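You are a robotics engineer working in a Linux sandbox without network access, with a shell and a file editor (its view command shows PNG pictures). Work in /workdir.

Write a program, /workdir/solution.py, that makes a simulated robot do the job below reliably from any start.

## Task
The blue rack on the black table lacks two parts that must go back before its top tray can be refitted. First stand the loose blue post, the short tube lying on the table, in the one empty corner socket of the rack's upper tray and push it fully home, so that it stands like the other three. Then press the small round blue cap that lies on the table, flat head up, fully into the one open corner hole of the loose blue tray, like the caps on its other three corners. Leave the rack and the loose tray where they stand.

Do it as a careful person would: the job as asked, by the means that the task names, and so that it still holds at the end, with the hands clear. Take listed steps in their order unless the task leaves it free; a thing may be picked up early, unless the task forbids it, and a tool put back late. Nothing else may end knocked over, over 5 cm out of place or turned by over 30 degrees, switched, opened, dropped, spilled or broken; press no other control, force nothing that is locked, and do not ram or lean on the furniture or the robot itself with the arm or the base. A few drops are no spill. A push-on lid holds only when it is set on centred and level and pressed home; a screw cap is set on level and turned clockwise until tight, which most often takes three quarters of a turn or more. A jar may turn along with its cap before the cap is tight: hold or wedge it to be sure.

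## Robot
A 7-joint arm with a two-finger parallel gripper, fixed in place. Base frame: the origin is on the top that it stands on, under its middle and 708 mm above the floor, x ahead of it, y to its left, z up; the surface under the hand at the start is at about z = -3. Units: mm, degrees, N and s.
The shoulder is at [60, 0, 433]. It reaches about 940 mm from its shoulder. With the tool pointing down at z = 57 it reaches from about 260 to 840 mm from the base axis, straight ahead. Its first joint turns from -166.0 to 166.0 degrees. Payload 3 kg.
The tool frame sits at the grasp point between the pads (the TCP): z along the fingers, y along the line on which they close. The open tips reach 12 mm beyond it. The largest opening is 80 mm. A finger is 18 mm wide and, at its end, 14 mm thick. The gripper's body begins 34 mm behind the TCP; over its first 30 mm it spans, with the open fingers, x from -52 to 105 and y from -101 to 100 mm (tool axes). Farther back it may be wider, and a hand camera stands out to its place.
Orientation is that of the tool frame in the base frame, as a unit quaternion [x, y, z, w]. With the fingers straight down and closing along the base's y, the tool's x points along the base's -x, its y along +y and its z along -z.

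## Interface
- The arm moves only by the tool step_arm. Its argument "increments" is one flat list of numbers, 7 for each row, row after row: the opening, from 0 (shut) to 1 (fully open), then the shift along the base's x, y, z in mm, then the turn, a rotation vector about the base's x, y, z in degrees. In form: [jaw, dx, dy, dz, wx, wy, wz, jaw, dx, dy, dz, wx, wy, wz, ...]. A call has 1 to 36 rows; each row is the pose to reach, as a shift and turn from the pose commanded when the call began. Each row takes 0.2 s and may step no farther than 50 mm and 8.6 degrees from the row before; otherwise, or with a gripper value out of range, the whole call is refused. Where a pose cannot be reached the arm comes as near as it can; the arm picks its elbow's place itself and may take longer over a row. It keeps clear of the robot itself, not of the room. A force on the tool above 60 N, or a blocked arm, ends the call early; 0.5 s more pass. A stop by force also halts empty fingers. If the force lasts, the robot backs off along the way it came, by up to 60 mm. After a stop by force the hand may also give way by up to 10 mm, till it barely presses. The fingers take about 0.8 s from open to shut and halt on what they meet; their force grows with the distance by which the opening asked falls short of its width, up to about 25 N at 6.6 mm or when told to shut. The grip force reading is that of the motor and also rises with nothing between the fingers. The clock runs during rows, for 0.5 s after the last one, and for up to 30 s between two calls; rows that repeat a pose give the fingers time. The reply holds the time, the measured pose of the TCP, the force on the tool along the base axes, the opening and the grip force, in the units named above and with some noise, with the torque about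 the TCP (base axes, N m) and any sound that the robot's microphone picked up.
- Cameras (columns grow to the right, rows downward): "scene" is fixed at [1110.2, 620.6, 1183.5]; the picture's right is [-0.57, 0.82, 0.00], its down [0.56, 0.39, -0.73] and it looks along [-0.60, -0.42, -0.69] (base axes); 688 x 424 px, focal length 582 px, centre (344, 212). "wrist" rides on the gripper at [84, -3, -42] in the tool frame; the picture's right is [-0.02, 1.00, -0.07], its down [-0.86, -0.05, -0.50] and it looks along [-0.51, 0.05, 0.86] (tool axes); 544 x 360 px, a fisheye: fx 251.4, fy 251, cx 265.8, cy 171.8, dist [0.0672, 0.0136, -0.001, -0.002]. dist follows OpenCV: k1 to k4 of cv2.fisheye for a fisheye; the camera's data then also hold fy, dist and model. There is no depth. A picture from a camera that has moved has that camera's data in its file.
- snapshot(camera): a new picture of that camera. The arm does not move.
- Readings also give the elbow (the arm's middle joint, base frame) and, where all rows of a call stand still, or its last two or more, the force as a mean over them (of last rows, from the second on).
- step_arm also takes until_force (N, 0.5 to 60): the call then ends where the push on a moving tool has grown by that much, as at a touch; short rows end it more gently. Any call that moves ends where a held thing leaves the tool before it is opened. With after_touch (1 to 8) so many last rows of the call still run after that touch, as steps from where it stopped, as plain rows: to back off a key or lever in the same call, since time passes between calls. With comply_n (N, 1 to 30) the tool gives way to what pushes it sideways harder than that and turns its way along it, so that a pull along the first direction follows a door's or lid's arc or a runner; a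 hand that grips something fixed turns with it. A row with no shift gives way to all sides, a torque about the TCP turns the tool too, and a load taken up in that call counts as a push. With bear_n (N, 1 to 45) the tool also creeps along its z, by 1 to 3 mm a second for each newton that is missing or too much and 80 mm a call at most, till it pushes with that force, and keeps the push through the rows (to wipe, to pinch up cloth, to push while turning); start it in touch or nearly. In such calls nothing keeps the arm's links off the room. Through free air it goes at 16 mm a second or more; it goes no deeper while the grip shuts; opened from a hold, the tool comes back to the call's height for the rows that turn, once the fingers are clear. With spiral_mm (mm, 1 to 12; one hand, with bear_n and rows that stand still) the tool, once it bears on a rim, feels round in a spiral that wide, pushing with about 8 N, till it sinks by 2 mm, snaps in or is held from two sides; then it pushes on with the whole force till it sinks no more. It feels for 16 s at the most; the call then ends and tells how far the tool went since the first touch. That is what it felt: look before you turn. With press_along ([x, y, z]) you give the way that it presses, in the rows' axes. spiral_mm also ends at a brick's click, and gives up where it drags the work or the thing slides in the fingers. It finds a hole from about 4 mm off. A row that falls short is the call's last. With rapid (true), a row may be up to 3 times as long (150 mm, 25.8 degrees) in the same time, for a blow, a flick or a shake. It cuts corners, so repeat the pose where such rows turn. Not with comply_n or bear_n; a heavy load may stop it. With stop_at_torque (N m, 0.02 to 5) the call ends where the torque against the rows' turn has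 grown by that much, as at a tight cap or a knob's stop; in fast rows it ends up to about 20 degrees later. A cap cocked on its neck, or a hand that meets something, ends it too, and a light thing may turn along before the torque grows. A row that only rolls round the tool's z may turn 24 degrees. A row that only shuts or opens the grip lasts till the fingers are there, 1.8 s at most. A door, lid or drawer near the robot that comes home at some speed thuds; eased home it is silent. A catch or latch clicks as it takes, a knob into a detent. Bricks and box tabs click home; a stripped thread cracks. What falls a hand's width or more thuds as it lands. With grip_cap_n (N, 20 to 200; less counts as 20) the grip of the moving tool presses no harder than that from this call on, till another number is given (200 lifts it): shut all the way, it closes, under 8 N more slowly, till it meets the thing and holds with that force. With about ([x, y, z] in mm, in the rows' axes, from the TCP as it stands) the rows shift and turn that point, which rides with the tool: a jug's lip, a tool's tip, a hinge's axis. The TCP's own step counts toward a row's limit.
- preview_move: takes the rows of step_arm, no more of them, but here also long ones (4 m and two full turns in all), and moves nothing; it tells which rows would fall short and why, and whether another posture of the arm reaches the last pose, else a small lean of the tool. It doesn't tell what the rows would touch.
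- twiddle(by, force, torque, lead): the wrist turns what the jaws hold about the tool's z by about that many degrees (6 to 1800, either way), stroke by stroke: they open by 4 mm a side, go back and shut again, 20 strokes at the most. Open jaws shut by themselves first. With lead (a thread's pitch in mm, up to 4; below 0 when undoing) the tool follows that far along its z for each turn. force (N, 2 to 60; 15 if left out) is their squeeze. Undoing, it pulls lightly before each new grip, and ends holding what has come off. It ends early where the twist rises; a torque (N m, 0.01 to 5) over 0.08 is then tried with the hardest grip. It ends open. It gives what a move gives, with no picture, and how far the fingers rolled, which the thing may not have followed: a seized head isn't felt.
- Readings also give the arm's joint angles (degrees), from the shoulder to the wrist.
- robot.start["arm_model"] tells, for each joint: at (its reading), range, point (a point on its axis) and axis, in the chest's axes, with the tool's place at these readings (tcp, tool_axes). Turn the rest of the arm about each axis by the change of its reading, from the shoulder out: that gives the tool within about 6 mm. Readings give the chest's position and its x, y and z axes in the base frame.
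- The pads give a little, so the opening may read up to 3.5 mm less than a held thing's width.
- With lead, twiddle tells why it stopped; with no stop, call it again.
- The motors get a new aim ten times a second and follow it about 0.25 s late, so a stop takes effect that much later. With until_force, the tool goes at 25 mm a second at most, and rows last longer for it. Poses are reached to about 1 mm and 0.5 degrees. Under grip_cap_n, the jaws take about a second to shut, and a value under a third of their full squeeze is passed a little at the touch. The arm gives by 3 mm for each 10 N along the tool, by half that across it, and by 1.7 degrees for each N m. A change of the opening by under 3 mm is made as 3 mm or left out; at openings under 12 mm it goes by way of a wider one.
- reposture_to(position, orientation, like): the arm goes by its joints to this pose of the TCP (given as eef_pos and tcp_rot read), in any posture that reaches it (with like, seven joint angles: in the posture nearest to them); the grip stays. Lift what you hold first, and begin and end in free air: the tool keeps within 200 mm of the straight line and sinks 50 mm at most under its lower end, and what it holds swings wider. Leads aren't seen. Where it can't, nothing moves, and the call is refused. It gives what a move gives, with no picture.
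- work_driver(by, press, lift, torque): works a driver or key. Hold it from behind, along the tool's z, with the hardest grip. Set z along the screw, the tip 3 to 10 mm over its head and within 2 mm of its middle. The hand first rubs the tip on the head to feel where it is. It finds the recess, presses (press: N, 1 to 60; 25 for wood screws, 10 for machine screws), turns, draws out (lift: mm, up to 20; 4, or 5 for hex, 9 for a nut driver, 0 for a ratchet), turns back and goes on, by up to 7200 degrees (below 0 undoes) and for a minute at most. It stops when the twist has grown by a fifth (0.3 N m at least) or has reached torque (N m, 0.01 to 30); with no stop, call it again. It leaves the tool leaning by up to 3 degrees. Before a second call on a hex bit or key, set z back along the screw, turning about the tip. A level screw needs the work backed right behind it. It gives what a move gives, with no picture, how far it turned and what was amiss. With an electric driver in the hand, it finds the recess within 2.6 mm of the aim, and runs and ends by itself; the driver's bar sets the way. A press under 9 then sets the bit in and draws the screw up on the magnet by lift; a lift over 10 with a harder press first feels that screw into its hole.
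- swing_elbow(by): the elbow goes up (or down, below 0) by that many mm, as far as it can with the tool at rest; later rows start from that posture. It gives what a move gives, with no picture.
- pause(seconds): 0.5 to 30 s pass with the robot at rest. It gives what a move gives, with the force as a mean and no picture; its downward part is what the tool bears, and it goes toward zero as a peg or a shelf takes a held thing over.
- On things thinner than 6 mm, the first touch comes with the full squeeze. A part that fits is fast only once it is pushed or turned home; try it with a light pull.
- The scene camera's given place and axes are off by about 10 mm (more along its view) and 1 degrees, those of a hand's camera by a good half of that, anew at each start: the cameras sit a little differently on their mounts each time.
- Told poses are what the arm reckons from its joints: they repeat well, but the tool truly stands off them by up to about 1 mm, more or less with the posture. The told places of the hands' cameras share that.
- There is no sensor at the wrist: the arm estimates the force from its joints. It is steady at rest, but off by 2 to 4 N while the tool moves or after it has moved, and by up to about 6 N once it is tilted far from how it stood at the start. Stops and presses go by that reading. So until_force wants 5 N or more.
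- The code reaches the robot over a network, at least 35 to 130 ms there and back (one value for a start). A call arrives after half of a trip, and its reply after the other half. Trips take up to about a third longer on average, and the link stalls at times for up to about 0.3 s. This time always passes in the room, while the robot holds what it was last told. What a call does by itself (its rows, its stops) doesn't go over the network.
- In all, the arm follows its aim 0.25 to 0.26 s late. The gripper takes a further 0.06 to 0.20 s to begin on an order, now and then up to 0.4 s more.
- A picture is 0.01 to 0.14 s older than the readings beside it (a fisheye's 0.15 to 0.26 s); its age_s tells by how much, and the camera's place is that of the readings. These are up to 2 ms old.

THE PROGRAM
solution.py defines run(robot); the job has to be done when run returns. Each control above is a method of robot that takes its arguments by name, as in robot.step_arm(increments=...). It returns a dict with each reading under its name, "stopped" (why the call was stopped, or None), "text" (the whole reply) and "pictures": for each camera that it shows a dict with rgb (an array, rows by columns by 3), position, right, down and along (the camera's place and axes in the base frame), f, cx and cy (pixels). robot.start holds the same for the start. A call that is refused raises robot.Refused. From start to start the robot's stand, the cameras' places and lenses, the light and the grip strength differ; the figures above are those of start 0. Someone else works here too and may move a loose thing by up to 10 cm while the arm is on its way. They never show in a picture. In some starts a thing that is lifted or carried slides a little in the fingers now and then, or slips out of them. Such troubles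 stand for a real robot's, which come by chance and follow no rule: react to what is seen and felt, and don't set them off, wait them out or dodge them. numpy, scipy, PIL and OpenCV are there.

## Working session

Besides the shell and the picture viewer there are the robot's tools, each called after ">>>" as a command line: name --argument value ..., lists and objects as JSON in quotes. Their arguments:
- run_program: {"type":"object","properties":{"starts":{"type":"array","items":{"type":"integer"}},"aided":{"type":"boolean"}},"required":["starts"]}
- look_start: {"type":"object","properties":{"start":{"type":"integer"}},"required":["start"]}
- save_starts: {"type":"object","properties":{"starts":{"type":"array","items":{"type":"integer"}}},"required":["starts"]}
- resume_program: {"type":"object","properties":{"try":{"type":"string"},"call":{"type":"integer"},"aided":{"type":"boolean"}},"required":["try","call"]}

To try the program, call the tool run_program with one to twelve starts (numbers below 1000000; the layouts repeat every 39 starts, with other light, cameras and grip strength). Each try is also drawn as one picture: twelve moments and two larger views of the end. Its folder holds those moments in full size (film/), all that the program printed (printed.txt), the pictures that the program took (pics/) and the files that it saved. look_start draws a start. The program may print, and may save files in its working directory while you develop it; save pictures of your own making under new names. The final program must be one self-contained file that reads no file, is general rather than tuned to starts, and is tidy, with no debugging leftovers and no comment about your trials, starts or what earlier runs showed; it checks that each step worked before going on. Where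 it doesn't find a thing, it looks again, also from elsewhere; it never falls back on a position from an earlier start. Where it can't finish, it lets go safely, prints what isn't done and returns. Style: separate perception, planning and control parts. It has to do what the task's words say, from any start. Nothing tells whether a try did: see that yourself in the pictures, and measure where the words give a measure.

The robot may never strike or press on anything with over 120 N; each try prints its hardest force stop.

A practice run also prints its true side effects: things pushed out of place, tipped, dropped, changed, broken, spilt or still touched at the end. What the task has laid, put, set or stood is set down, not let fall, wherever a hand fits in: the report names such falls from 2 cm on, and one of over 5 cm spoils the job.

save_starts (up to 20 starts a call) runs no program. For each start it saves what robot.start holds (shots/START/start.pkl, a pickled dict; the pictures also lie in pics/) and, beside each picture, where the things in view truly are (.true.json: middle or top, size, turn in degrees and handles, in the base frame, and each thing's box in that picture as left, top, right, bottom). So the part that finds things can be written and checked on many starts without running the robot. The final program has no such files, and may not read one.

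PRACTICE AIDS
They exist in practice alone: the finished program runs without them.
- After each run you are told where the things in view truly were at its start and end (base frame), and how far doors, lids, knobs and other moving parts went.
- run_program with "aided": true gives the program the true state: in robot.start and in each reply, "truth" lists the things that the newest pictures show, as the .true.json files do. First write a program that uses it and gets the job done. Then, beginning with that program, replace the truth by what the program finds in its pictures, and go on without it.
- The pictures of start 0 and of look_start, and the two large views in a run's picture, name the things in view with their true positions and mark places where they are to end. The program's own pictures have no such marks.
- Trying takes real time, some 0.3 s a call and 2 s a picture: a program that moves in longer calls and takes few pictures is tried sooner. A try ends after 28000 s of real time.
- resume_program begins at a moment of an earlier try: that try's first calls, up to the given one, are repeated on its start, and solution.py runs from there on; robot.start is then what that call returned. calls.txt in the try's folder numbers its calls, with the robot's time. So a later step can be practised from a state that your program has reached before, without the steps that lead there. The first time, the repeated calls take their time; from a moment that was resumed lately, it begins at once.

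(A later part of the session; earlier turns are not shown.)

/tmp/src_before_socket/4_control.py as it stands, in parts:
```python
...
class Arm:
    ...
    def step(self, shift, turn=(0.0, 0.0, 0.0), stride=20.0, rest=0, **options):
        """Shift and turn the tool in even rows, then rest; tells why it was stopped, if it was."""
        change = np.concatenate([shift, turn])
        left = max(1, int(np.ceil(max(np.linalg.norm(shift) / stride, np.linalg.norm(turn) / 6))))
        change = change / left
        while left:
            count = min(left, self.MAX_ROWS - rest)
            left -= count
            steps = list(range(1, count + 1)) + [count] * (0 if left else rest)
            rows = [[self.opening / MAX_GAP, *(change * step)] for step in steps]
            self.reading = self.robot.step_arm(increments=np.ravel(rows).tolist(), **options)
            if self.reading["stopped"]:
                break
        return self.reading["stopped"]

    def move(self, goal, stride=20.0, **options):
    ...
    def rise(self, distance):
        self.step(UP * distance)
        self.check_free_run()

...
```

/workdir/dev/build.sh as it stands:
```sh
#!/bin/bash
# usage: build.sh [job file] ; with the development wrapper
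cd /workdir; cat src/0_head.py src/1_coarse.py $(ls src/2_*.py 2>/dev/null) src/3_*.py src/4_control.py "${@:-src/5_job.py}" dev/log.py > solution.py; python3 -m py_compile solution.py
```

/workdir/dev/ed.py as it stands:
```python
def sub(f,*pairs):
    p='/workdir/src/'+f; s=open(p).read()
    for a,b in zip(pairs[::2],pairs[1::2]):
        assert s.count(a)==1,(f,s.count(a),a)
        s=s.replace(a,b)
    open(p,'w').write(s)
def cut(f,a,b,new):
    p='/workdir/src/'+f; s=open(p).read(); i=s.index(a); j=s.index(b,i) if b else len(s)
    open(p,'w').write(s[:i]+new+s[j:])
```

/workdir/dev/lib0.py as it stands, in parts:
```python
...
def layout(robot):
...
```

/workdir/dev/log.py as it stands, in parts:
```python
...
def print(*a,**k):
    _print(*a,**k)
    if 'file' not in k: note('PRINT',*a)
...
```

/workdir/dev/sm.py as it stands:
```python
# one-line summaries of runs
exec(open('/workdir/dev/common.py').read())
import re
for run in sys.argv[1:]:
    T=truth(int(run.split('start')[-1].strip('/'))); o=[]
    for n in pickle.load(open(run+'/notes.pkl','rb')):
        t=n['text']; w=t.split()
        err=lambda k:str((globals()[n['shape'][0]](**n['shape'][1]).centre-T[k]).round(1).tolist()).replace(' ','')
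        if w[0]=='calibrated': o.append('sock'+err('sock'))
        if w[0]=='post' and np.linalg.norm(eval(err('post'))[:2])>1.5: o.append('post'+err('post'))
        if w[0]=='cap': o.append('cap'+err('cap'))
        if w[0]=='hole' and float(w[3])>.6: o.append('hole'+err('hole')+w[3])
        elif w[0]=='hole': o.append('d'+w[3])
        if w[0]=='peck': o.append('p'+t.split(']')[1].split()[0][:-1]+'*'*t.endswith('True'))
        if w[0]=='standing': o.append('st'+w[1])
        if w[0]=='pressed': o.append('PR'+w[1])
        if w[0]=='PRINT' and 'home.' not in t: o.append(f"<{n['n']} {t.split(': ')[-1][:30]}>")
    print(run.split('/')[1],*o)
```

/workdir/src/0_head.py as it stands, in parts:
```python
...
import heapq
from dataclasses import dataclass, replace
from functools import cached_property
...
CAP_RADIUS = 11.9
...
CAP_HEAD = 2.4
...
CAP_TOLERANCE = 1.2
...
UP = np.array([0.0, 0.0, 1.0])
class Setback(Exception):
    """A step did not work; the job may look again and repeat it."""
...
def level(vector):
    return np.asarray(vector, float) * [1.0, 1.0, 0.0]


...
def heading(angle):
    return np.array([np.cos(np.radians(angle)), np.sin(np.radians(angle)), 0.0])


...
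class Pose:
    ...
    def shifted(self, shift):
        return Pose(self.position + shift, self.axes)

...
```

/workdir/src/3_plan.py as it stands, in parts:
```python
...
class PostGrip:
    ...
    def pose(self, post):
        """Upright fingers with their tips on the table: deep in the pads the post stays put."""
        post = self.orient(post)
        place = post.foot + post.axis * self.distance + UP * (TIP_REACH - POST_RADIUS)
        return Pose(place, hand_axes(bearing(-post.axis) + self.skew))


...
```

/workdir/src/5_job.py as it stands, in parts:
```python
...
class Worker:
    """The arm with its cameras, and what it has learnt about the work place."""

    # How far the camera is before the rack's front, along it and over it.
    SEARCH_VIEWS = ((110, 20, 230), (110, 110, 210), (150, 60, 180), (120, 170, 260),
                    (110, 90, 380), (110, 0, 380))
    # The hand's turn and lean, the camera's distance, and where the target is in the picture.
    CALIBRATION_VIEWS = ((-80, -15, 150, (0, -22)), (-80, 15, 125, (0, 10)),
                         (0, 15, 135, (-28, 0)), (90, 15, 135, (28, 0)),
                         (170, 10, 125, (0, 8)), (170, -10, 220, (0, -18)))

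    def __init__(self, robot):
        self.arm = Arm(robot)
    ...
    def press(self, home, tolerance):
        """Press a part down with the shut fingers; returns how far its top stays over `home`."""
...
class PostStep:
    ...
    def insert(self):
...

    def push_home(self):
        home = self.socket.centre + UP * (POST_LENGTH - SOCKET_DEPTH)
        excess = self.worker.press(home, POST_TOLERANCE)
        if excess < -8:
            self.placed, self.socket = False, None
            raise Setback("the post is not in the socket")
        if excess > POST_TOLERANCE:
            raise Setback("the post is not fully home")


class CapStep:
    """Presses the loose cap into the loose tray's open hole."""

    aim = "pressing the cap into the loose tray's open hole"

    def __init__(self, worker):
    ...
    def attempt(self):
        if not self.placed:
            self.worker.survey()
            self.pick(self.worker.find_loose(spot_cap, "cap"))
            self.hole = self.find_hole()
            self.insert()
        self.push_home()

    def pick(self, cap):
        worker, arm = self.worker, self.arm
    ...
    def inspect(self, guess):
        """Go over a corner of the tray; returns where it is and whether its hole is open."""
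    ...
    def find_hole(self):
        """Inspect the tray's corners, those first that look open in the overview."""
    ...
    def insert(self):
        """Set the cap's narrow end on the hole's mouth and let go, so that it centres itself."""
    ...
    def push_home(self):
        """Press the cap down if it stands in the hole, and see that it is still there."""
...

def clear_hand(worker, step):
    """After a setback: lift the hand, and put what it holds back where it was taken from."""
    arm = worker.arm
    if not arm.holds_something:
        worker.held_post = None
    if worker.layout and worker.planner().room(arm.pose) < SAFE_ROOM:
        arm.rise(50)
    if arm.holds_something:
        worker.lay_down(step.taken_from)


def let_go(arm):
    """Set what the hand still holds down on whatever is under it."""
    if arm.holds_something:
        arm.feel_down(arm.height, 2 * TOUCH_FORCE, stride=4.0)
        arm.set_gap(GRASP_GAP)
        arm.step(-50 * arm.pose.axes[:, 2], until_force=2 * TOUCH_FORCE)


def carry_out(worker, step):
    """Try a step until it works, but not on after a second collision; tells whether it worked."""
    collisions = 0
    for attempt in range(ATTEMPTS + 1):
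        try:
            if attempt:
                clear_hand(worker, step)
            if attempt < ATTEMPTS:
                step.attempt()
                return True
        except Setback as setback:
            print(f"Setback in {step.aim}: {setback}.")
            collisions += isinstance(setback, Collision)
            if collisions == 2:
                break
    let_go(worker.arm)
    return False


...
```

```bash
cd /workdir && export OMP_NUM_THREADS=1; python3 dev/sm.py runs/031*; for r in runs/031*; do echo -n "${r#runs/031_} "; grep -B1 "# corner" $r/log.txt | grep holes | sed 's/.*holes//' | tr '\n' ' '; grep "calibrated" $r/log.txt | cut -d'[' -f3; done; for r in runs/031*; do grep -B2 "# pressed" $r/log.txt | awk -F'[][]' '/step_/{printf "[%s] F[%s] ",$2,$4} /pressed/{printf " | "}'; echo; done
```

```text
031_start118 sock[-0.1,-0.2,0.7] p14.6* PR-0.50 cap[-0.1,-0.5,0.7] hole[-0.0,0.5,0.6]0.93 p-0.7 st0.16 PR-0.20 d0.12
031_start119 sock[-0.1,0.2,0.0] p14.6* PR0.00 cap[-1.0,0.3,0.0] hole[-0.6,0.5,0.1]1.41 p-0.9 st0.30 PR-0.20 d0.07
031_start120 sock[0.7,-0.4,0.6] p14.9* PR0.00 cap[-0.4,-0.4,0.6] hole[-0.2,2.4,0.8]1.68 p0.0 st0.21 PR-0.50 d0.13
031_start121 sock[-0.0,-0.0,0.1] p13.7* PR0.10 cap[0.1,-0.4,0.1] hole[-0.1,-0.0,0.4]1.56 p-0.4 st0.29 PR0.00 d0.21
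031_start122 sock[0.3,-0.4,1.1] post[1.3,-1.2,3.0] p13.9* PR-0.80 cap[0.6,-0.4,1.1] hole[0.5,0.1,1.3]1.36 p-0.7 st0.30 PR-0.30 d0.12
031_start123 sock[-0.1,-0.2,0.7] p-2.2 p11.8* PR-0.70 cap[1.3,1.4,0.7] hole[-0.5,1.4,1.4]1.55 p0.2 st0.33 PR-0.90 d0.21
031_start13 sock[0.5,-0.2,0.7] post[0.8,-2.4,4.0] p14.2* PR-0.40 cap[0.1,-0.4,0.7] hole[1.2,0.0,0.7]0.95 p-0.7 st0.13 PR-0.30 d0.09
031_start14 sock[-0.3,0.1,0.4] p15.2 PR-1.10 cap[-1.1,0.2,0.4] hole[0.0,-0.6,-0.1]1.43 p-0.1 st0.33 PR-0.00 d0.14
start118  [0.34 0.07]   [0.38]  0.71 0.71 1.00 1.00 0.77 0.81 1.00 0.97] 
start119  [0.33]   [0.45]  0.81 0.81 0.97 0.97 0.84 1.00 0.97 1.00] 
start120  [0.07]   [0.39]   [0.52]  0.81 0.90 1.00 0.97 0.90 0.97 1.00 1.00] 
start121  [0.60]   [0.59 0.09]  0.97 0.77 0.68 0.90 0.87 0.81 0.90 0.81] 
start122  [0.19]   [0.35]  0.58 0.90 0.97 1.00 0.81 0.84 0.97 1.00] 
start123  [0.59 0.07]   [0.66]  0.55 0.94 0.97 0.84 0.58 0.87 0.74 0.29] 
start13  [0.48 0.09 0.06]   [0.45]  0.81 0.94 0.97 0.97 0.87 0.90 0.77 0.81] 
start14  [0.62]   [0.93]  0.81 0.94 0.97 0.87 0.71 0.84 0.97 0.68] 
[339.3, -392.5, 375.7] F[1.6, 1.0, 1.2] [342.7, -395.6, 359.2] F[1.9, 1.5, 4.9]  | [315.6, -81.3, 97.4] F[0.9, 2.2, -0.3] [315.6, -81.3, 81.8] F[0.1, 0.8, 3.9]  | 
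[587.3, -88.5, 374.7] F[0.2, -0.2, 1.4] [592.7, -89.5, 358.0] F[-0.6, -0.6, 5.0]  | [374.4, 139.5, 96.4] F[-0.9, -1.1, 0.1] [374.3, 139.6, 80.3] F[-1.4, -0.7, 5.5]  | 
[463.8, 87.7, 372.8] F[-0.5, -0.7, -0.2] [468.2, 89.4, 356.5] F[-1.3, -0.9, 2.1]  | [227.0, 292.8, 94.9] F[-1.0, -1.3, -0.3] [226.7, 293.6, 78.6] F[-0.7, -0.2, 2.8]  | 
[520.9, -35.2, 372.8] F[1.7, -0.5, -1.0] [525.8, -34.5, 356.2] F[-0.7, 0.0, 4.4]  | [303.5, 189.0, 94.1] F[0.4, 0.4, -1.2] [304.1, 189.6, 78.8] F[-1.5, -2.2, 3.5]  | 
[532.4, 8.2, 374.0] F[-1.0, 0.0, 0.7] [537.6, 8.3, 356.3] F[0.0, 0.4, 4.3]  | [295.0, 209.7, 95.4] F[0.4, 0.3, 0.4] [294.7, 209.7, 79.4] F[-1.7, 0.1, 8.8]  | 
[534.9, -34.7, 377.3] F[0.6, -0.7, 0.1] [538.8, -36.1, 360.9] F[0.5, 0.0, 5.9]  | [316.2, 189.4, 100.8] F[-0.4, -0.6, -0.8] [315.4, 189.2, 83.8] F[-2.0, -0.6, 13.2]  | 
[438.8, -6.5, 371.8] F[-0.2, 0.8, -0.3] [443.4, -6.3, 355.3] F[-0.4, -1.0, 2.7]  | [202.0, 194.6, 93.6] F[-0.5, 0.3, 0.6] [201.5, 194.1, 77.8] F[-0.9, 0.2, 4.9]  | 
[545.0, 47.9, 374.9] F[0.5, -2.4, 1.6] [550.8, 48.2, 358.3] F[0.5, -2.2, 4.0]  | [306.2, 246.1, 97.7] F[0.0, -2.2, -0.2] [306.6, 246.4, 81.3] F[-0.7, -2.1, 3.6]  | 
```

```bash
cd /workdir && python3 - <<'E'
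import sys; sys.path.insert(0,'dev')
from ed import *
cut('5_job.py','''    def push_home(self):
        """Press the cap down if''','def clear_hand','''    def push_home(self):
        """Press the cap down, and see that it sits where the fingers pressed."""
        home = self.hole.shifted(UP * CAP_HEAD)
        excess = self.worker.press(home.centre, CAP_TOLERANCE)
        seen, is_open = self.inspect(home)
        drift = level(seen.centre - home.centre)
        self.hole = self.hole.shifted(drift)
        if is_open:
            self.placed = False
            raise Setback("the cap is not in the hole")
        if excess > CAP_TOLERANCE or np.linalg.norm(drift) > CAP_RADIUS / 2:
            raise Setback("the cap is not fully home")


''')
sub('5_job.py','''            self.hole = self.find_hole()
            self.insert()
        self.push_home()
''','''            self.hole = self.find_hole()
            self.insert()
        self.push_home()
        self.arm.rise(110)
''')
sub('4_control.py','''            self.reading = self.robot.step_arm(increments=np.ravel(rows).tolist(), **options)
''','''            try:
                self.reading = self.robot.step_arm(increments=np.ravel(rows).tolist(), **options)
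            except self.robot.Refused as refusal:
                raise Setback(f"a move was refused ({refusal})") from refusal
''')
E
bash dev/build.sh
```

```text
(no output)
```

>>> run_program --starts '[124,125,126,127,128,129,130,131,132,133,134,135]'

```text
start 124: the program ran to its end; ended at 152 s after 99 calls; force stops 0; side effects: none; picture: runs/032_start124/film.png
truly, at the start (base frame, mm): blue middle tray middle [513.0, -278.0, 199.0], turned -150.0 degrees; blue top tray middle [296.0, 310.0, 31.0], turned -141.0 degrees; blue post middle [524.0, -99.0, 115.0], turned -150.0 degrees; blue corner cap middle [466.0, 255.0, 64.0], turned -141.0 degrees; blue post middle [354.0, -197.0, 283.0], turned -150.0 degrees; blue corner cap middle [478.0, 84.0, 2.0], turned -141.0 degrees; blue post middle [364.0, 34.0, 6.0], turned -141.0 degrees
truly, at the end (base frame, mm): blue middle tray middle [514.0, -278.0, 199.0], turned -151.0 degrees; blue top tray middle [295.0, 310.0, 31.0], turned -141.0 degrees; blue corner cap middle [313.0, 131.0, 63.0], turned 144.0 degrees; blue corner cap middle [466.0, 254.0, 64.0], turned -141.0 degrees; blue post middle [526.0, -99.0, 283.0], turned 23.0 degrees; blue post middle [355.0, -195.0, 283.0], turned -151.0 degrees; blue post middle [526.0, -99.0, 115.0], turned -150.0 degrees; blue corner cap middle [125.0, 365.0, 64.0], turned -141.0 degrees; blue post middle [355.0, -196.0, 115.0], turned -150.0 degrees; blue corner cap middle [278.0, 488.0, 64.0], turned -141.0 degrees; short black post middle [286.0, -282.0, 168.0], turned -137.0 degrees
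The post and the cap are home.

start 125: the program ran to its end; ended at 151 s after 98 calls; force stops 0; side effects: none; picture: runs/032_start125/film.png
truly, at the start (base frame, mm): blue middle tray middle [507.0, -163.0, 198.0], turned -147.0 degrees; blue top tray middle [259.0, 412.0, 30.0], turned -138.0 degrees; blue post middle [343.0, -90.0, 282.0], turned -147.0 degrees; blue post middle [508.0, 16.0, 114.0], turned -147.0 degrees; blue post middle [671.0, -236.0, 282.0], turned -147.0 degrees; blue post middle [343.0, -90.0, 114.0], turned -147.0 degrees; blue post middle [506.0, -342.0, 282.0], turned -147.0 degrees; short black post middle [280.0, -179.0, 167.0], turned -134.0 degrees; long black post middle [492.0, -387.0, 484.0], turned -134.0 degrees; black middle tray middle [332.0, -338.0, 308.0], turned -134.0 degrees; blue bottom tray middle [507.0, -163.0, 30.0], turned -147.0 degrees; blue post middle [671.0, -236.0, 114.0], turned -147.0 degrees; long black post middle [173.0, -289.0, 484.0], turned -134.0 degrees
truly, at the end (base frame, mm): blue middle tray middle [507.0, -163.0, 198.0], turned -147.0 degrees; blue top tray middle [258.0, 411.0, 30.0], turned -138.0 degrees; blue corner cap middle [285.0, 234.0, 62.0], turned 170.0 degrees; blue corner cap middle [431.0, 365.0, 62.0], turned -138.0 degrees; blue post middle [509.0, 16.0, 281.0], turned -55.0 degrees; blue post middle [344.0, -89.0, 282.0], turned -147.0 degrees; blue post middle [509.0, 16.0, 114.0], turned -147.0 degrees; blue corner cap middle [85.0, 458.0, 62.0], turned -138.0 degrees; blue post middle [344.0, -90.0, 114.0], turned -147.0 degrees; blue corner cap middle [231.0, 588.0, 62.0], turned -138.0 degrees; short black post middle [280.0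, -179.0, 167.0], turned -134.0 degrees
The post and the cap are home.

start 126: the program ran to its end; ended at 156 s after 111 calls; force stops 0; side effects: none; picture: runs/032_start126/film.png
truly, at the start (base frame, mm): blue middle tray middle [426.0, -245.0, 198.0], turned -151.0 degrees; blue top tray middle [212.0, 344.0, 30.0], turned -141.0 degrees; blue post middle [267.0, -162.0, 282.0], turned -151.0 degrees; blue post middle [438.0, -66.0, 114.0], turned -151.0 degrees; long black post middle [199.0, -248.0, 484.0], turned -138.0 degrees; blue post middle [267.0, -162.0, 114.0], turned -151.0 degrees; blue post middle [585.0, -327.0, 282.0], turned -151.0 degrees; short black post middle [199.0, -248.0, 167.0], turned -138.0 degrees; blue corner cap middle [393.0, 117.0, 0.0], turned -141.0 degrees; blue post middle [279.0, 69.0, 5.0], turned -141.0 degrees; blue bottom tray middle [426.0, -245.0, 30.0], turned -151.0 degrees; blue post middle [414.0, -424.0, 282.0], turned -151.0 degrees; blue corner cap middle [382.0, 288.0, 62.0], turned -141.0 degrees
truly, at the end (base frame, mm): blue middle tray middle [426.0, -245.0, 198.0], turned -151.0 degrees; blue top tray middle [212.0, 344.0, 30.0], turned -142.0 degrees; blue corner cap middle [229.0, 165.0, 62.0], turned 90.0 degrees; blue corner cap middle [382.0, 287.0, 62.0], turned -142.0 degrees; blue post middle [439.0, -66.0, 282.0], turned 15.0 degrees; blue post middle [268.0, -162.0, 282.0], turned -151.0 degrees; blue post middle [439.0, -66.0, 114.0], turned -151.0 degrees; blue corner cap middle [42.0, 400.0, 62.0], turned -142.0 degrees; blue post middle [268.0, -162.0, 114.0], turned -151.0 degrees; blue corner cap middle [195.0, 522.0, 62.0], turned -142.0 degrees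; short black post middle [199.0, -248.0, 167.0], turned -138.0 degrees
The post and the cap are home.

start 127: the program ran to its end; ended at 156 s after 96 calls; force stops 0; side effects: none; picture: runs/032_start127/film.png
truly, at the start (base frame, mm): blue middle tray middle [193.0, -441.0, 201.0], turned 169.0 degrees; blue top tray middle [417.0, 145.0, 33.0], turned 178.0 degrees; blue corner cap middle [509.0, -9.0, 65.0], turned 178.0 degrees; blue corner cap middle [521.0, 291.0, 65.0], turned 178.0 degrees; blue corner cap middle [405.0, -145.0, 3.0], turned 178.0 degrees
truly, at the end (base frame, mm): blue middle tray middle [193.0, -441.0, 201.0], turned 168.0 degrees; blue top tray middle [417.0, 145.0, 33.0], turned 178.0 degrees; blue corner cap middle [313.0, -1.0, 65.0], turned -29.0 degrees; blue corner cap middle [509.0, -9.0, 65.0], turned 178.0 degrees; blue post middle [320.0, -313.0, 285.0], turned -11.0 degrees; blue post middle [128.0, -274.0, 285.0], turned 168.0 degrees; blue post middle [319.0, -313.0, 117.0], turned 168.0 degrees; blue corner cap middle [325.0, 299.0, 65.0], turned 178.0 degrees; blue post middle [127.0, -274.0, 117.0], turned 168.0 degrees; blue corner cap middle [521.0, 290.0, 65.0], turned 178.0 degrees; short black post middle [19.0, -294.0, 170.0], turned -179.0 degrees
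The post and the cap are home.

start 128: the program ran to its end; ended at 153 s after 98 calls; force stops 0; side effects: none; picture: runs/032_start128/film.png
truly, at the start (base frame, mm): blue middle tray middle [513.0, -304.0, 196.0], turned -148.0 degrees; blue top tray middle [273.0, 275.0, 28.0], turned -139.0 degrees; blue corner cap middle [446.0, 226.0, 60.0], turned -139.0 degrees; blue corner cap middle [249.0, 452.0, 60.0], turned -139.0 degrees; blue corner cap middle [101.0, 324.0, 60.0], turned -139.0 degrees
truly, at the end (base frame, mm): blue middle tray middle [512.0, -304.0, 196.0], turned -148.0 degrees; blue top tray middle [273.0, 275.0, 28.0], turned -139.0 degrees; blue corner cap middle [297.0, 97.0, 60.0], turned 128.0 degrees; blue corner cap middle [445.0, 226.0, 60.0], turned -139.0 degrees; blue post middle [516.0, -125.0, 280.0], turned 32.0 degrees; blue post middle [350.0, -229.0, 280.0], turned -148.0 degrees; blue post middle [516.0, -125.0, 112.0], turned -148.0 degrees; blue corner cap middle [100.0, 324.0, 60.0], turned -139.0 degrees; blue post middle [350.0, -229.0, 112.0], turned -148.0 degrees; blue corner cap middle [248.0, 452.0, 60.0], turned -139.0 degrees; short black post middle [286.0, -317.0, 165.0], turned -135.0 degrees
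The post and the cap are home.

start 129: the program ran to its end; ended at 149 s after 96 calls; force stops 0; side effects: none; picture: runs/032_start129/film.png
truly, at the start (base frame, mm): blue middle tray middle [530.0, -92.0, 194.0], turned -141.0 degrees; blue top tray middle [219.0, 451.0, 26.0], turned -132.0 degrees; long black post middle [307.0, -134.0, 480.0], turned -128.0 degrees; blue post middle [360.0, -38.0, 278.0], turned -141.0 degrees; long black post middle [540.0, -316.0, 480.0], turned -128.0 degrees; blue post middle [550.0, -271.0, 278.0], turned -141.0 degrees; black middle tray middle [376.0, -286.0, 304.0], turned -128.0 degrees; blue post middle [701.0, -146.0, 278.0], turned -141.0 degrees; black top tray middle [376.0, -286.0, 656.0], turned -128.0 degrees; short black post middle [307.0, -134.0, 163.0], turned -128.0 degrees; short black post middle [540.0, -316.0, 163.0], turned -128.0 degrees; blue post middle [511.0, 86.0, 110.0], turned -141.0 degrees; blue post middle [701.0, -146.0, 110.0], turned -141.0 degrees; blue bottom tray middle [530.0, -92.0, 26.0], turned -141.0 degrees; short black post middle [212.0, -256.0, 163.0], turned -128.0 degrees; short black post middle [446.0, -438.0, 163.0], turned -128.0 degrees
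truly, at the end (base frame, mm): blue middle tray middle [531.0, -92.0, 194.0], turned -141.0 degrees; blue top tray middle [218.0, 450.0, 26.0], turned -132.0 degrees; blue corner cap middle [265.0, 277.0, 58.0], turned 161.0 degrees; blue corner cap middle [396.0, 424.0, 58.0], turned -132.0 degrees; blue post middle [513.0, 86.0, 277.0], turned -50.0 degrees; blue post middle [513.0, 86.0, 110.0], turned -141.0 degrees; blue post middle [360.0, -37.0, 278.0], turned -141.0 degrees; blue corner cap middle [41.0, 477.0, 58.0], turned -132.0 degrees; blue post middle [360.0, -37.0, 110.0], turned -141.0 degrees; blue corner cap middle [172.0, 623.0, 58.0], turned -132.0 degrees; short black post middle [307.0, -134.0, 163.0], turned -128.0 degrees
The post and the cap are home.

start 130: the program ran to its end; ended at 159 s after 98 calls; force stops 0; side effects: none; picture: runs/032_start130/film.png
truly, at the start (base frame, mm): blue middle tray middle [453.0, -185.0, 196.0], turned -142.0 degrees; blue top tray middle [158.0, 368.0, 28.0], turned -133.0 degrees; blue post middle [284.0, -126.0, 280.0], turned -142.0 degrees; blue post middle [439.0, -6.0, 112.0], turned -142.0 degrees; long black post middle [228.0, -220.0, 482.0], turned -130.0 degrees; blue post middle [622.0, -244.0, 280.0], turned -142.0 degrees; blue post middle [284.0, -126.0, 112.0], turned -142.0 degrees; blue corner cap middle [369.0, 169.0, -2.0], turned -133.0 degrees
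truly, at the end (base frame, mm): blue middle tray middle [453.0, -185.0, 196.0], turned -143.0 degrees; blue top tray middle [158.0, 368.0, 28.0], turned -133.0 degrees; blue corner cap middle [199.0, 194.0, 60.0], turned 98.0 degrees; blue corner cap middle [334.0, 337.0, 60.0], turned -133.0 degrees; blue post middle [440.0, -6.0, 280.0], turned 24.0 degrees; blue post middle [284.0, -125.0, 280.0], turned -143.0 degrees; blue post middle [440.0, -6.0, 112.0], turned -143.0 degrees; blue corner cap middle [-19.0, 400.0, 60.0], turned -133.0 degrees; blue post middle [284.0, -125.0, 112.0], turned -143.0 degrees; blue corner cap middle [116.0, 543.0, 60.0], turned -133.0 degrees; short black post middle [228.0, -220.0, 165.0], turned -130.0 degrees
The post and the cap are home.

start 131: the program ran to its end; ended at 159 s after 98 calls; force stops 0; side effects: none; picture: runs/032_start131/film.png
truly, at the start (base frame, mm): blue middle tray middle [560.0, -132.0, 200.0], turned -142.0 degrees; blue top tray middle [264.0, 421.0, 32.0], turned -133.0 degrees; blue post middle [391.0, -73.0, 284.0], turned -142.0 degrees; blue post middle [546.0, 47.0, 116.0], turned -142.0 degrees; long black post middle [336.0, -167.0, 486.0], turned -130.0 degrees; blue post middle [391.0, -73.0, 116.0], turned -142.0 degrees; black corner cap middle [336.0, -167.0, 690.0], turned -130.0 degrees; blue corner cap middle [441.0, 389.0, 64.0], turned -133.0 degrees
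truly, at the end (base frame, mm): blue middle tray middle [560.0, -132.0, 200.0], turned -142.0 degrees; blue top tray middle [264.0, 421.0, 32.0], turned -133.0 degrees; blue corner cap middle [307.0, 246.0, 64.0], turned 118.0 degrees; blue corner cap middle [441.0, 389.0, 64.0], turned -133.0 degrees; blue post middle [547.0, 47.0, 284.0], turned -52.0 degrees; blue post middle [391.0, -72.0, 284.0], turned -142.0 degrees; blue post middle [547.0, 47.0, 116.0], turned -142.0 degrees; blue corner cap middle [88.0, 452.0, 64.0], turned -133.0 degrees; blue post middle [391.0, -72.0, 116.0], turned -142.0 degrees; blue corner cap middle [222.0, 595.0, 64.0], turned -133.0 degrees; short black post middle [336.0, -167.0, 169.0], turned -130.0 degrees
The post and the cap are home.

start 132: the program ran to its end; ended at 153 s after 100 calls; force stops 0; side effects: none; picture: runs/032_start132/film.png
truly, at the start (base frame, mm): blue middle tray middle [538.0, -125.0, 200.0], turned -143.0 degrees; blue top tray middle [248.0, 430.0, 32.0], turned -134.0 degrees; blue post middle [370.0, -65.0, 284.0], turned -143.0 degrees; blue post middle [526.0, 53.0, 116.0], turned -143.0 degrees; long black post middle [313.0, -158.0, 486.0], turned -130.0 degrees; blue corner cap middle [424.0, 397.0, 65.0], turned -134.0 degrees; blue post middle [370.0, -65.0, 116.0], turned -143.0 degrees; blue corner cap middle [457.0, 229.0, 3.0], turned -134.0 degrees; blue post middle [350.0, 166.0, 7.0], turned -134.0 degrees
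truly, at the end (base frame, mm): blue middle tray middle [538.0, -125.0, 200.0], turned -143.0 degrees; blue top tray middle [248.0, 430.0, 32.0], turned -134.0 degrees; blue corner cap middle [288.0, 255.0, 64.0], turned 177.0 degrees; blue corner cap middle [424.0, 396.0, 65.0], turned -134.0 degrees; blue post middle [526.0, 54.0, 284.0], turned -52.0 degrees; blue post middle [370.0, -64.0, 284.0], turned -143.0 degrees; blue post middle [526.0, 54.0, 116.0], turned -143.0 degrees; blue corner cap middle [72.0, 463.0, 65.0], turned -134.0 degrees; blue post middle [370.0, -64.0, 116.0], turned -143.0 degrees; blue corner cap middle [209.0, 604.0, 65.0], turned -134.0 degrees; short black post middle [313.0, -158.0, 169.0], turned -130.0 degrees
The post and the cap are home.

start 133: the program ran to its end; ended at 160 s after 101 calls; force stops 0; side effects: none; picture: runs/032_start133/film.png
truly, at the start (base frame, mm): blue middle tray middle [209.0, -540.0, 198.0], turned 171.0 degrees; blue top tray middle [403.0, 56.0, 30.0], turned -180.0 degrees; long black post middle [28.0, -402.0, 483.0], turned -176.0 degrees; blue post middle [134.0, -377.0, 282.0], turned 171.0 degrees; black middle tray middle [-38.0, -555.0, 308.0], turned -176.0 degrees; short black post middle [28.0, -402.0, 166.0], turned -176.0 degrees; blue post middle [134.0, -377.0, 114.0], turned 171.0 degrees; blue post middle [89.0, -673.0, 282.0], turned 171.0 degrees; long black post middle [49.0, -697.0, 483.0], turned -176.0 degrees; short black post middle [-126.0, -413.0, 166.0], turned -176.0 degrees; blue post middle [328.0, -406.0, 114.0], turned 171.0 degrees; blue post middle [283.0, -703.0, 282.0], turned 171.0 degrees; long black post middle [-105.0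, -708.0, 483.0], turned -176.0 degrees; short black post middle [49.0, -697.0, 166.0], turned -176.0 degrees; blue bottom tray middle [209.0, -540.0, 30.0], turned 171.0 degrees
truly, at the end (base frame, mm): blue middle tray middle [209.0, -540.0, 198.0], turned 171.0 degrees; blue top tray middle [403.0, 56.0, 30.0], turned -180.0 degrees; blue corner cap middle [307.0, -95.0, 62.0], turned 6.0 degrees; blue corner cap middle [503.0, -93.0, 62.0], turned -180.0 degrees; blue post middle [328.0, -406.0, 281.0], turned -9.0 degrees; blue post middle [135.0, -377.0, 282.0], turned 171.0 degrees; blue post middle [328.0, -406.0, 114.0], turned 171.0 degrees; blue corner cap middle [304.0, 205.0, 62.0], turned -180.0 degrees; blue post middle [135.0, -377.0, 114.0], turned 171.0 degrees; blue corner cap middle [500.0, 207.0, 62.0], turned -180.0 degrees; short black post middle [28.0, -402.0, 166.0], turned -176.0 degrees
The post and the cap are home.

start 134: the program ran to its end; ended at 145 s after 93 calls; force stops 0; side effects: none; picture: runs/032_start134/film.png
truly, at the start (base frame, mm): blue middle tray middle [605.0, -191.0, 199.0], turned -144.0 degrees; blue top tray middle [329.0, 372.0, 31.0], turned -135.0 degrees; blue corner cap middle [154.0, 410.0, 63.0], turned -135.0 degrees; blue corner cap middle [294.0, 548.0, 63.0], turned -135.0 degrees; blue corner cap middle [505.0, 335.0, 63.0], turned -135.0 degrees
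truly, at the end (base frame, mm): blue middle tray middle [605.0, -190.0, 199.0], turned -145.0 degrees; blue top tray middle [329.0, 372.0, 31.0], turned -135.0 degrees; blue corner cap middle [365.0, 197.0, 63.0], turned 174.0 degrees; blue corner cap middle [504.0, 334.0, 63.0], turned -135.0 degrees; blue post middle [598.0, -11.0, 283.0], turned 36.0 degrees; blue post middle [439.0, -125.0, 283.0], turned -145.0 degrees; blue post middle [598.0, -11.0, 115.0], turned -145.0 degrees; blue post middle [439.0, -125.0, 115.0], turned -145.0 degrees; blue corner cap middle [294.0, 548.0, 63.0], turned -135.0 degrees; short black post middle [379.0, -217.0, 168.0], turned -132.0 degrees
The post and the cap are home.

start 135: the program ran to its end; ended at 154 s after 104 calls; force stops 0; side effects: none; picture: runs/032_start135/film.png
truly, at the start (base frame, mm): blue middle tray middle [419.0, -204.0, 199.0], turned -148.0 degrees; blue top tray middle [182.0, 376.0, 31.0], turned -139.0 degrees; blue post middle [423.0, -25.0, 115.0], turned -148.0 degrees; blue post middle [581.0, -280.0, 283.0], turned -148.0 degrees; long black post middle [192.0, -216.0, 485.0], turned -136.0 degrees; blue post middle [257.0, -128.0, 115.0], turned -148.0 degrees; blue corner cap middle [371.0, 157.0, 2.0], turned -139.0 degrees; blue corner cap middle [354.0, 327.0, 64.0], turned -139.0 degrees
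truly, at the end (base frame, mm): blue middle tray middle [420.0, -204.0, 199.0], turned -149.0 degrees; blue top tray middle [182.0, 376.0, 31.0], turned -139.0 degrees; blue corner cap middle [205.0, 198.0, 64.0], turned 87.0 degrees; blue corner cap middle [354.0, 326.0, 64.0], turned -139.0 degrees; blue post middle [425.0, -25.0, 283.0], turned 14.0 degrees; blue post middle [258.0, -127.0, 283.0], turned -149.0 degrees; blue post middle [425.0, -25.0, 115.0], turned -149.0 degrees; blue corner cap middle [9.0, 426.0, 64.0], turned -139.0 degrees; blue post middle [258.0, -127.0, 115.0], turned -149.0 degrees; blue corner cap middle [158.0, 554.0, 64.0], turned -139.0 degrees; short black post middle [192.0, -216.0, 168.0], turned -136.0 degrees
The post and the cap are home.
```

```bash
cd /workdir && export OMP_NUM_THREADS=1; python3 dev/sm.py runs/032*; for r in runs/032*; do echo -n "${r#runs/032_} "; grep -B1 "# corner" $r/log.txt | grep holes | sed 's/.*holes//' | tr '\n' ' '; grep "calibrated" $r/log.txt | cut -d'[' -f3; done
```

```text
032_start124 sock[0.6,0.2,0.7] p14.6* PR-0.30 cap[0.3,-0.2,0.7] hole[0.2,0.3,0.5]1.77 p-0.2 PR0.20 d0.29
032_start125 sock[0.6,-0.3,-0.3] p15.0* PR-0.30 cap[-0.2,-0.2,-0.3] hole[0.3,-0.6,-0.2]1.38 p-0.7 PR-0.10 d0.03
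032_start126 sock[-0.3,0.2,0.7] p14.6* PR-0.90 cap[-1.1,-0.2,0.7] hole[0.2,0.4,0.3]1.06 p-0.6 PR0.00 d0.08
032_start127 sock[0.5,-0.4,0.1] p13.6* PR-0.20 cap[-0.2,-0.4,0.1] hole[1.3,0.2,0.0]1.16 p-0.3 PR0.10 d0.09
032_start128 sock[-0.5,-0.2,-0.0] p13.8* PR-0.40 cap[-0.3,-0.4,-0.0] hole[0.3,-0.4,-0.1]1.91 p-1.0 PR0.10 d0.20
032_start129 sock[0.4,1.0,-0.3] p13.5* PR0.10 cap[-0.2,1.4,-0.3] hole[-0.0,1.1,-0.2]1.77 p-0.4 PR-0.20 d0.17
032_start130 sock[0.7,0.5,0.4] p1.2 p15.2* PR0.60 cap[0.7,0.4,0.4] hole[0.2,1.3,1.0]1.11 p-0.8 PR-0.40 d0.09
032_start131 sock[0.3,-0.3,0.3] p15.5* PR-0.20 cap[-0.1,-0.8,0.3] hole[0.8,-0.0,0.2]1.44 p-0.3 PR-0.30 d0.08
032_start132 sock[0.2,0.3,0.5] p13.6* PR0.00 cap[-0.4,0.0,0.5] hole[-0.9,0.2,0.6]1.48 p-0.5 PR0.00 d0.05
032_start133 sock[0.8,-0.4,0.6] post[1.5,-4.1,2.3] p15.3* PR0.00 cap[0.7,-0.4,0.6] hole[2.3,-0.0,0.7]1.08 p-0.6 PR-0.50 d0.12
032_start134 sock[0.2,0.0,0.2] p15.0* PR-0.30 cap[-1.2,0.0,0.2] hole[-0.7,0.0,0.1]1.48 p-0.7 PR-0.10 d0.12
032_start135 sock[0.1,0.0,1.0] p14.4* PR-0.50 cap[-0.3,-0.5,1.0] hole[0.0,0.3,0.9]1.04 p-0.1 PR-0.40 d0.29
start124  [0.57 0.09 0.07]   [0.57]  0.48 0.81 0.97 0.97 0.87 0.84 1.00 0.97] 
start125  [0.41]   [0.22]  0.74 0.74 0.71 0.90 0.94 0.77 0.90 1.00] 
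start126  [0.08]   [0.47]   [0.68]  0.81 0.94 0.97 1.00 0.71 0.77 1.00 0.87] 
start127  [0.07 0.05]   [0.35]   [0.42]  0.84 0.84 1.00 0.97 0.94 0.87 0.97 0.87] 
start128  [0.65 0.09 0.08]   [0.63]  0.94 1.00 0.87 0.87 0.94 0.77 0.84 0.58] 
start129  [0.50 0.05]   [0.53]  0.77 0.84 1.00 0.97 0.90 0.97 1.00 0.42] 
start130  [0.50]   [0.55]  0.84 0.94 0.97 0.90 1.00 0.81 1.00 0.97] 
start131  [0.44]   [0.29]  0.84 0.74 0.97 0.94 1.00 0.81 1.00 1.00] 
start132  [0.52]   [0.64]  0.55 0.77 0.87 0.97 0.65 0.90 1.00 0.97] 
start133  [0.46 0.07]   [0.54]  0.81 0.94 0.94 0.94 0.94 0.87 1.00 0.94] 
start134  [0.54]   [1.04]  0.90 1.00 1.00 0.97 0.84 0.90 1.00 0.97] 
start135  [0.15 0.07 0.07 0.06]   [0.59]  0.81 1.00 0.94 0.94 1.00 0.87 0.97 0.87] 
```

```bash
cd /workdir && python3 - <<'E'
import sys; sys.path.insert(0,'dev')
from ed import *
sub('5_job.py','''((110, 20, 230), (110, 110, 210), (150, 60, 180), (120, 170, 260),''','''((110, 110, 210), (150, 60, 180), (120, 170, 260), (110, 20, 230),''',
'''    let_go(worker.arm)
    return False''','''    with suppress(Setback):
        let_go(worker.arm)
    return False''')
sub('0_head.py','from dataclasses','from contextlib import suppress\nfrom dataclasses')
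E
cat > dev/e12.py <<'E'

import os as _os
_rng=np.random.default_rng(int.from_bytes(_os.urandom(4),'little'))
def _hook(cls,name,faults):
    f=getattr(cls,name); n=[0]
    def g(self,*a):
        n[0]+=1
        if n[0] in faults:
            print('FAULT',cls.__name__,name,n[0]); a=faults[n[0]](self,*a) or a
        return f(self,*a)
    setattr(cls,name,g)
def _fail(*a): raise Setback('injected')
def _moved(self,part):
    d=_rng.uniform(60,100)*heading(_rng.uniform(0,360)); print(d.round()); return (part.shifted(d),)
def _tray(self):
    w=self.worker; d=60*heading(_rng.uniform(0,360)); print(d.round()); w.layout=replace(w.layout,tray=replace(w.layout.tray,top=w.layout.tray.top+d)); w.overview=copy.copy(w.overview); w.overview.pose=w.overview.pose.shifted(d)
def _socket(self): self.socket=self.socket.shifted(3*heading(_rng.uniform(0,360)))
_hook(PostStep,'pick',{1:_moved}); _hook(PostStep,'peck',{1:_fail}); _hook(PostStep,'insert',{2:_socket})
_hook(CapStep,'pick',{1:_moved}); _hook(CapStep,'insert',{1:_fail}); _hook(CapStep,'find_hole',{2:_tray})
E
bash dev/build.sh src/5_job.py dev/e12.py
```

```text
(no output)
```

>>> run_program --starts '[124,127,130,134]' --aided true

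```text
start 124: the program ran to its end; ended at 402 s after 268 calls; force stops 0; side effects: none; picture: runs/033_start124/film.png
truly, at the start (base frame, mm): blue middle tray middle [513.0, -278.0, 199.0], turned -150.0 degrees; blue top tray middle [296.0, 310.0, 31.0], turned -141.0 degrees; blue post middle [524.0, -99.0, 115.0], turned -150.0 degrees; blue corner cap middle [466.0, 255.0, 64.0], turned -141.0 degrees; blue post middle [354.0, -197.0, 283.0], turned -150.0 degrees; blue corner cap middle [478.0, 84.0, 2.0], turned -141.0 degrees; blue post middle [364.0, 34.0, 6.0], turned -141.0 degrees
truly, at the end (base frame, mm): blue middle tray middle [515.0, -278.0, 199.0], turned -151.0 degrees; blue top tray middle [295.0, 310.0, 31.0], turned -141.0 degrees; blue corner cap middle [313.0, 131.0, 63.0], turned 149.0 degrees; blue corner cap middle [466.0, 254.0, 64.0], turned -141.0 degrees; blue post middle [527.0, -99.0, 283.0], turned 18.0 degrees; blue post middle [356.0, -195.0, 283.0], turned -151.0 degrees; blue post middle [527.0, -99.0, 115.0], turned -151.0 degrees; blue corner cap middle [125.0, 365.0, 64.0], turned -141.0 degrees; blue post middle [356.0, -195.0, 115.0], turned -151.0 degrees; blue corner cap middle [278.0, 488.0, 64.0], turned -141.0 degrees; short black post middle [286.0, -282.0, 168.0], turned -137.0 degrees
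FAULT PostStep pick 1
[64. 41.  0.]
FAULT PostStep peck 1
Setback in standing the post in the rack's empty socket: injected.
FAULT PostStep insert 2
FAULT CapStep pick 1
[ 35. -58.   0.]
FAULT CapStep insert 1
Setback in pressing the cap into the loose tray's open hole: injected.
FAULT CapStep find_hole 2
[-19.  57.   0.]
Setback in pressing the cap into the loose tray's open hole: the tray's corner is not where it was seen.
The post and the cap are home.

start 127: the program ran to its end; ended at 396 s after 251 calls; force stops 0; side effects: none; picture: runs/033_start127/film.png
truly, at the start (base frame, mm): blue middle tray middle [193.0, -441.0, 201.0], turned 169.0 degrees; blue top tray middle [417.0, 145.0, 33.0], turned 178.0 degrees; blue corner cap middle [509.0, -9.0, 65.0], turned 178.0 degrees; blue corner cap middle [521.0, 291.0, 65.0], turned 178.0 degrees; blue corner cap middle [405.0, -145.0, 3.0], turned 178.0 degrees
truly, at the end (base frame, mm): blue middle tray middle [193.0, -441.0, 201.0], turned 168.0 degrees; blue top tray middle [417.0, 145.0, 33.0], turned 178.0 degrees; blue corner cap middle [313.0, -1.0, 65.0], turned 79.0 degrees; blue corner cap middle [508.0, -9.0, 65.0], turned 178.0 degrees; blue post middle [320.0, -314.0, 285.0], turned -43.0 degrees; blue post middle [128.0, -274.0, 285.0], turned 168.0 degrees; blue post middle [320.0, -314.0, 117.0], turned 168.0 degrees; blue corner cap middle [325.0, 299.0, 65.0], turned 178.0 degrees; blue post middle [128.0, -274.0, 117.0], turned 168.0 degrees; blue corner cap middle [521.0, 291.0, 65.0], turned 178.0 degrees; short black post middle [19.0, -294.0, 170.0], turned -179.0 degrees
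FAULT PostStep pick 1
[70. 47.  0.]
Setback in standing the post in the rack's empty socket: there is no room for the hand.
FAULT PostStep peck 1
Setback in standing the post in the rack's empty socket: injected.
FAULT PostStep insert 2
FAULT CapStep pick 1
[96. -4.  0.]
FAULT CapStep insert 1
Setback in pressing the cap into the loose tray's open hole: injected.
FAULT CapStep find_hole 2
[ 54. -27.   0.]
The post and the cap are home.

start 130: the program ran to its end; ended at 433 s after 281 calls; force stops 0; side effects: none; picture: runs/033_start130/film.png
truly, at the start (base frame, mm): blue middle tray middle [453.0, -185.0, 196.0], turned -142.0 degrees; blue top tray middle [158.0, 368.0, 28.0], turned -133.0 degrees; blue post middle [284.0, -126.0, 280.0], turned -142.0 degrees; blue post middle [439.0, -6.0, 112.0], turned -142.0 degrees; long black post middle [228.0, -220.0, 482.0], turned -130.0 degrees; blue post middle [622.0, -244.0, 280.0], turned -142.0 degrees; blue post middle [284.0, -126.0, 112.0], turned -142.0 degrees; blue corner cap middle [369.0, 169.0, -2.0], turned -133.0 degrees
truly, at the end (base frame, mm): blue middle tray middle [453.0, -185.0, 196.0], turned -143.0 degrees; blue top tray middle [158.0, 368.0, 28.0], turned -133.0 degrees; blue corner cap middle [200.0, 194.0, 60.0], turned 97.0 degrees; blue corner cap middle [334.0, 337.0, 60.0], turned -133.0 degrees; blue post middle [439.0, -6.0, 280.0], turned 36.0 degrees; blue post middle [284.0, -125.0, 280.0], turned -143.0 degrees; blue post middle [439.0, -6.0, 112.0], turned -143.0 degrees; blue corner cap middle [-19.0, 400.0, 60.0], turned -133.0 degrees; blue post middle [284.0, -125.0, 112.0], turned -142.0 degrees; blue corner cap middle [116.0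, 542.0, 60.0], turned -133.0 degrees; short black post middle [228.0, -220.0, 165.0], turned -130.0 degrees
FAULT PostStep pick 1
[ 13. -88.   0.]
Setback in standing the post in the rack's empty socket: the post is not where it was seen.
FAULT PostStep peck 1
Setback in standing the post in the rack's empty socket: injected.
FAULT PostStep insert 2
FAULT CapStep pick 1
[-49. -78.   0.]
FAULT CapStep insert 1
Setback in pressing the cap into the loose tray's open hole: injected.
FAULT CapStep find_hole 2
[-57. -18.   0.]
Setback in pressing the cap into the loose tray's open hole: there is no room for the hand.
The post and the cap are home.

start 134: the program ran to its end; ended at 361 s after 228 calls; force stops 0; side effects: none; picture: runs/033_start134/film.png
truly, at the start (base frame, mm): blue middle tray middle [605.0, -191.0, 199.0], turned -144.0 degrees; blue top tray middle [329.0, 372.0, 31.0], turned -135.0 degrees; blue corner cap middle [154.0, 410.0, 63.0], turned -135.0 degrees; blue corner cap middle [294.0, 548.0, 63.0], turned -135.0 degrees; blue corner cap middle [505.0, 335.0, 63.0], turned -135.0 degrees
truly, at the end (base frame, mm): blue middle tray middle [606.0, -191.0, 199.0], turned -145.0 degrees; blue top tray middle [330.0, 371.0, 31.0], turned -136.0 degrees; blue corner cap middle [365.0, 196.0, 63.0], turned 174.0 degrees; blue corner cap middle [505.0, 333.0, 63.0], turned -136.0 degrees; blue post middle [600.0, -12.0, 283.0], turned -22.0 degrees; blue post middle [440.0, -124.0, 283.0], turned -145.0 degrees; blue post middle [600.0, -12.0, 115.0], turned -145.0 degrees; blue post middle [440.0, -125.0, 115.0], turned -145.0 degrees; blue corner cap middle [295.0, 547.0, 63.0], turned -136.0 degrees;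 short black post middle [379.0, -217.0, 168.0], turned -132.0 degrees
FAULT PostStep pick 1
[-75.  27.   0.]
FAULT PostStep peck 1
Setback in standing the post in the rack's empty socket: injected.
FAULT PostStep insert 2
FAULT CapStep pick 1
[-17.  68.   0.]
FAULT CapStep insert 1
Setback in pressing the cap into the loose tray's open hole: injected.
FAULT CapStep find_hole 2
[ 42. -43.   0.]
The post and the cap are home.
```

```bash
cd /workdir && export OMP_NUM_THREADS=1; python3 dev/sm.py runs/033*
```

```text
033_start124 sock[0.6,0.3,0.8] <30 PRINT FAULT PostStep pick 1> <30 PRINT [64. 41. 0.]> <57 PRINT FAULT PostStep peck 1> <57 injected.> post[-2.0,-2.7,0.7] <85 PRINT FAULT PostStep insert 2> p0.4 p0.4 p0.2 p0.5 p0.3 p0.5 p0.1 p0.3 p0.2 p-1.1 p-1.1 p-0.9 p-1.0 p-1.4 p-1.1 p-1.2 p-1.1 p12.8* PR-0.30 <176 PRINT FAULT CapStep pick 1> <176 PRINT [ 35. -58. 0.]> cap[0.2,-0.0,0.5] cap[1.0,-0.4,0.5] hole[-0.1,-0.1,0.5]1.86 <195 PRINT FAULT CapStep insert 1> <195 injected.> cap[-0.1,-0.5,0.5] <218 PRINT FAULT CapStep find_hole > <218 PRINT [-19. 57. 0.]> d0.11 d0.11 <228 the tray's corner is not where> cap[0.2,-1.1,0.4] hole[-0.0,-0.4,0.4]1.79 p0.0 PR0.10 d0.29
033_start127 sock[0.6,-0.4,0.5] <29 PRINT FAULT PostStep pick 1> <29 PRINT [70. 47. 0.]> <30 there is no room for the hand.> <55 PRINT FAULT PostStep peck 1> <55 injected.> post[3.7,-0.5,0.5] <81 PRINT FAULT PostStep insert 2> p-0.4 p-0.4 p-0.5 p-0.4 p-0.5 p-0.2 p-0.3 p0.0 p-0.1 p-0.5 p-0.3 p-0.5 p-0.4 p-0.5 p0.4 p-0.4 p-0.0 p-0.5 p-0.5 p-0.5 p-0.5 p-0.5 p13.5* PR-0.30 <188 PRINT FAULT CapStep pick 1> <188 PRINT [96. -4. 0.]> cap[0.1,-0.6,0.1] cap[0.7,-0.4,0.1] hole[1.1,0.3,0.4]1.17 <208 PRINT FAULT CapStep insert 1> <208 injected.> cap[-1.1,-1.2,0.4] <231 PRINT FAULT CapStep find_hole > <231 PRINT [ 54. -27.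 0.]> hole[-0.2,0.2,0.2]1.89 p-0.8 PR-0.10 d0.07
033_start130 sock[0.7,0.5,0.7] <31 PRINT FAULT PostStep pick 1> <31 PRINT [ 13. -88. 0.]> post[-3.3,0.9,4.0] <37 the post is not where it was s> <68 PRINT FAULT PostStep peck 1> <68 injected.> post[2.8,1.8,0.7] <94 PRINT FAULT PostStep insert 2> p0.6 p1.2 p0.9 p1.2 p1.1 p1.1 p0.9 p1.0 p0.6 p0.7 p1.1 p0.7 p0.8 p0.7 p0.6 p0.8 p0.7 p0.8 p14.9* PR0.20 <198 PRINT FAULT CapStep pick 1> <198 PRINT [-49. -78. 0.]> cap[0.5,0.7,0.5] cap[0.7,0.3,0.5] hole[0.1,0.6,0.7]1.04 <217 PRINT FAULT CapStep insert 1> <217 injected.> cap[1.2,0.7,0.7] <241 PRINT FAULT CapStep find_hole > <241 PRINT [-57. -18. 0.]> <241 there is no room for the hand.> cap[0.7,1.4,0.8] hole[-0.2,1.7,0.8]1.87 p-0.8 PR-0.10 d0.07
033_start134 sock[0.1,0.2,0.5] <29 PRINT FAULT PostStep pick 1> <29 PRINT [-75. 27. 0.]> <52 PRINT FAULT PostStep peck 1> <52 injected.> <75 PRINT FAULT PostStep insert 2> p1.0 p1.2 p1.4 p1.3 p1.2 p1.2 p1.5 p1.4 p1.2 p1.4 p1.1 p1.2 p1.2 p1.2 p1.2 p1.2 p1.2 p0.9 p1.3 p15.1* PR-0.80 <170 PRINT FAULT CapStep pick 1> <170 PRINT [-17. 68. 0.]> cap[0.0,-0.3,0.5] cap[-0.2,0.4,0.5] hole[-0.1,0.6,0.3]1.03 <187 PRINT FAULT CapStep insert 1> <187 injected.> cap[-0.4,0.5,0.3] <211 PRINT FAULT CapStep find_hole > <211 PRINT [ 42. -43. 0.]> hole[-0.3,0.1,0.3]1.48 p0.0 PR-0.10 d0.14
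```

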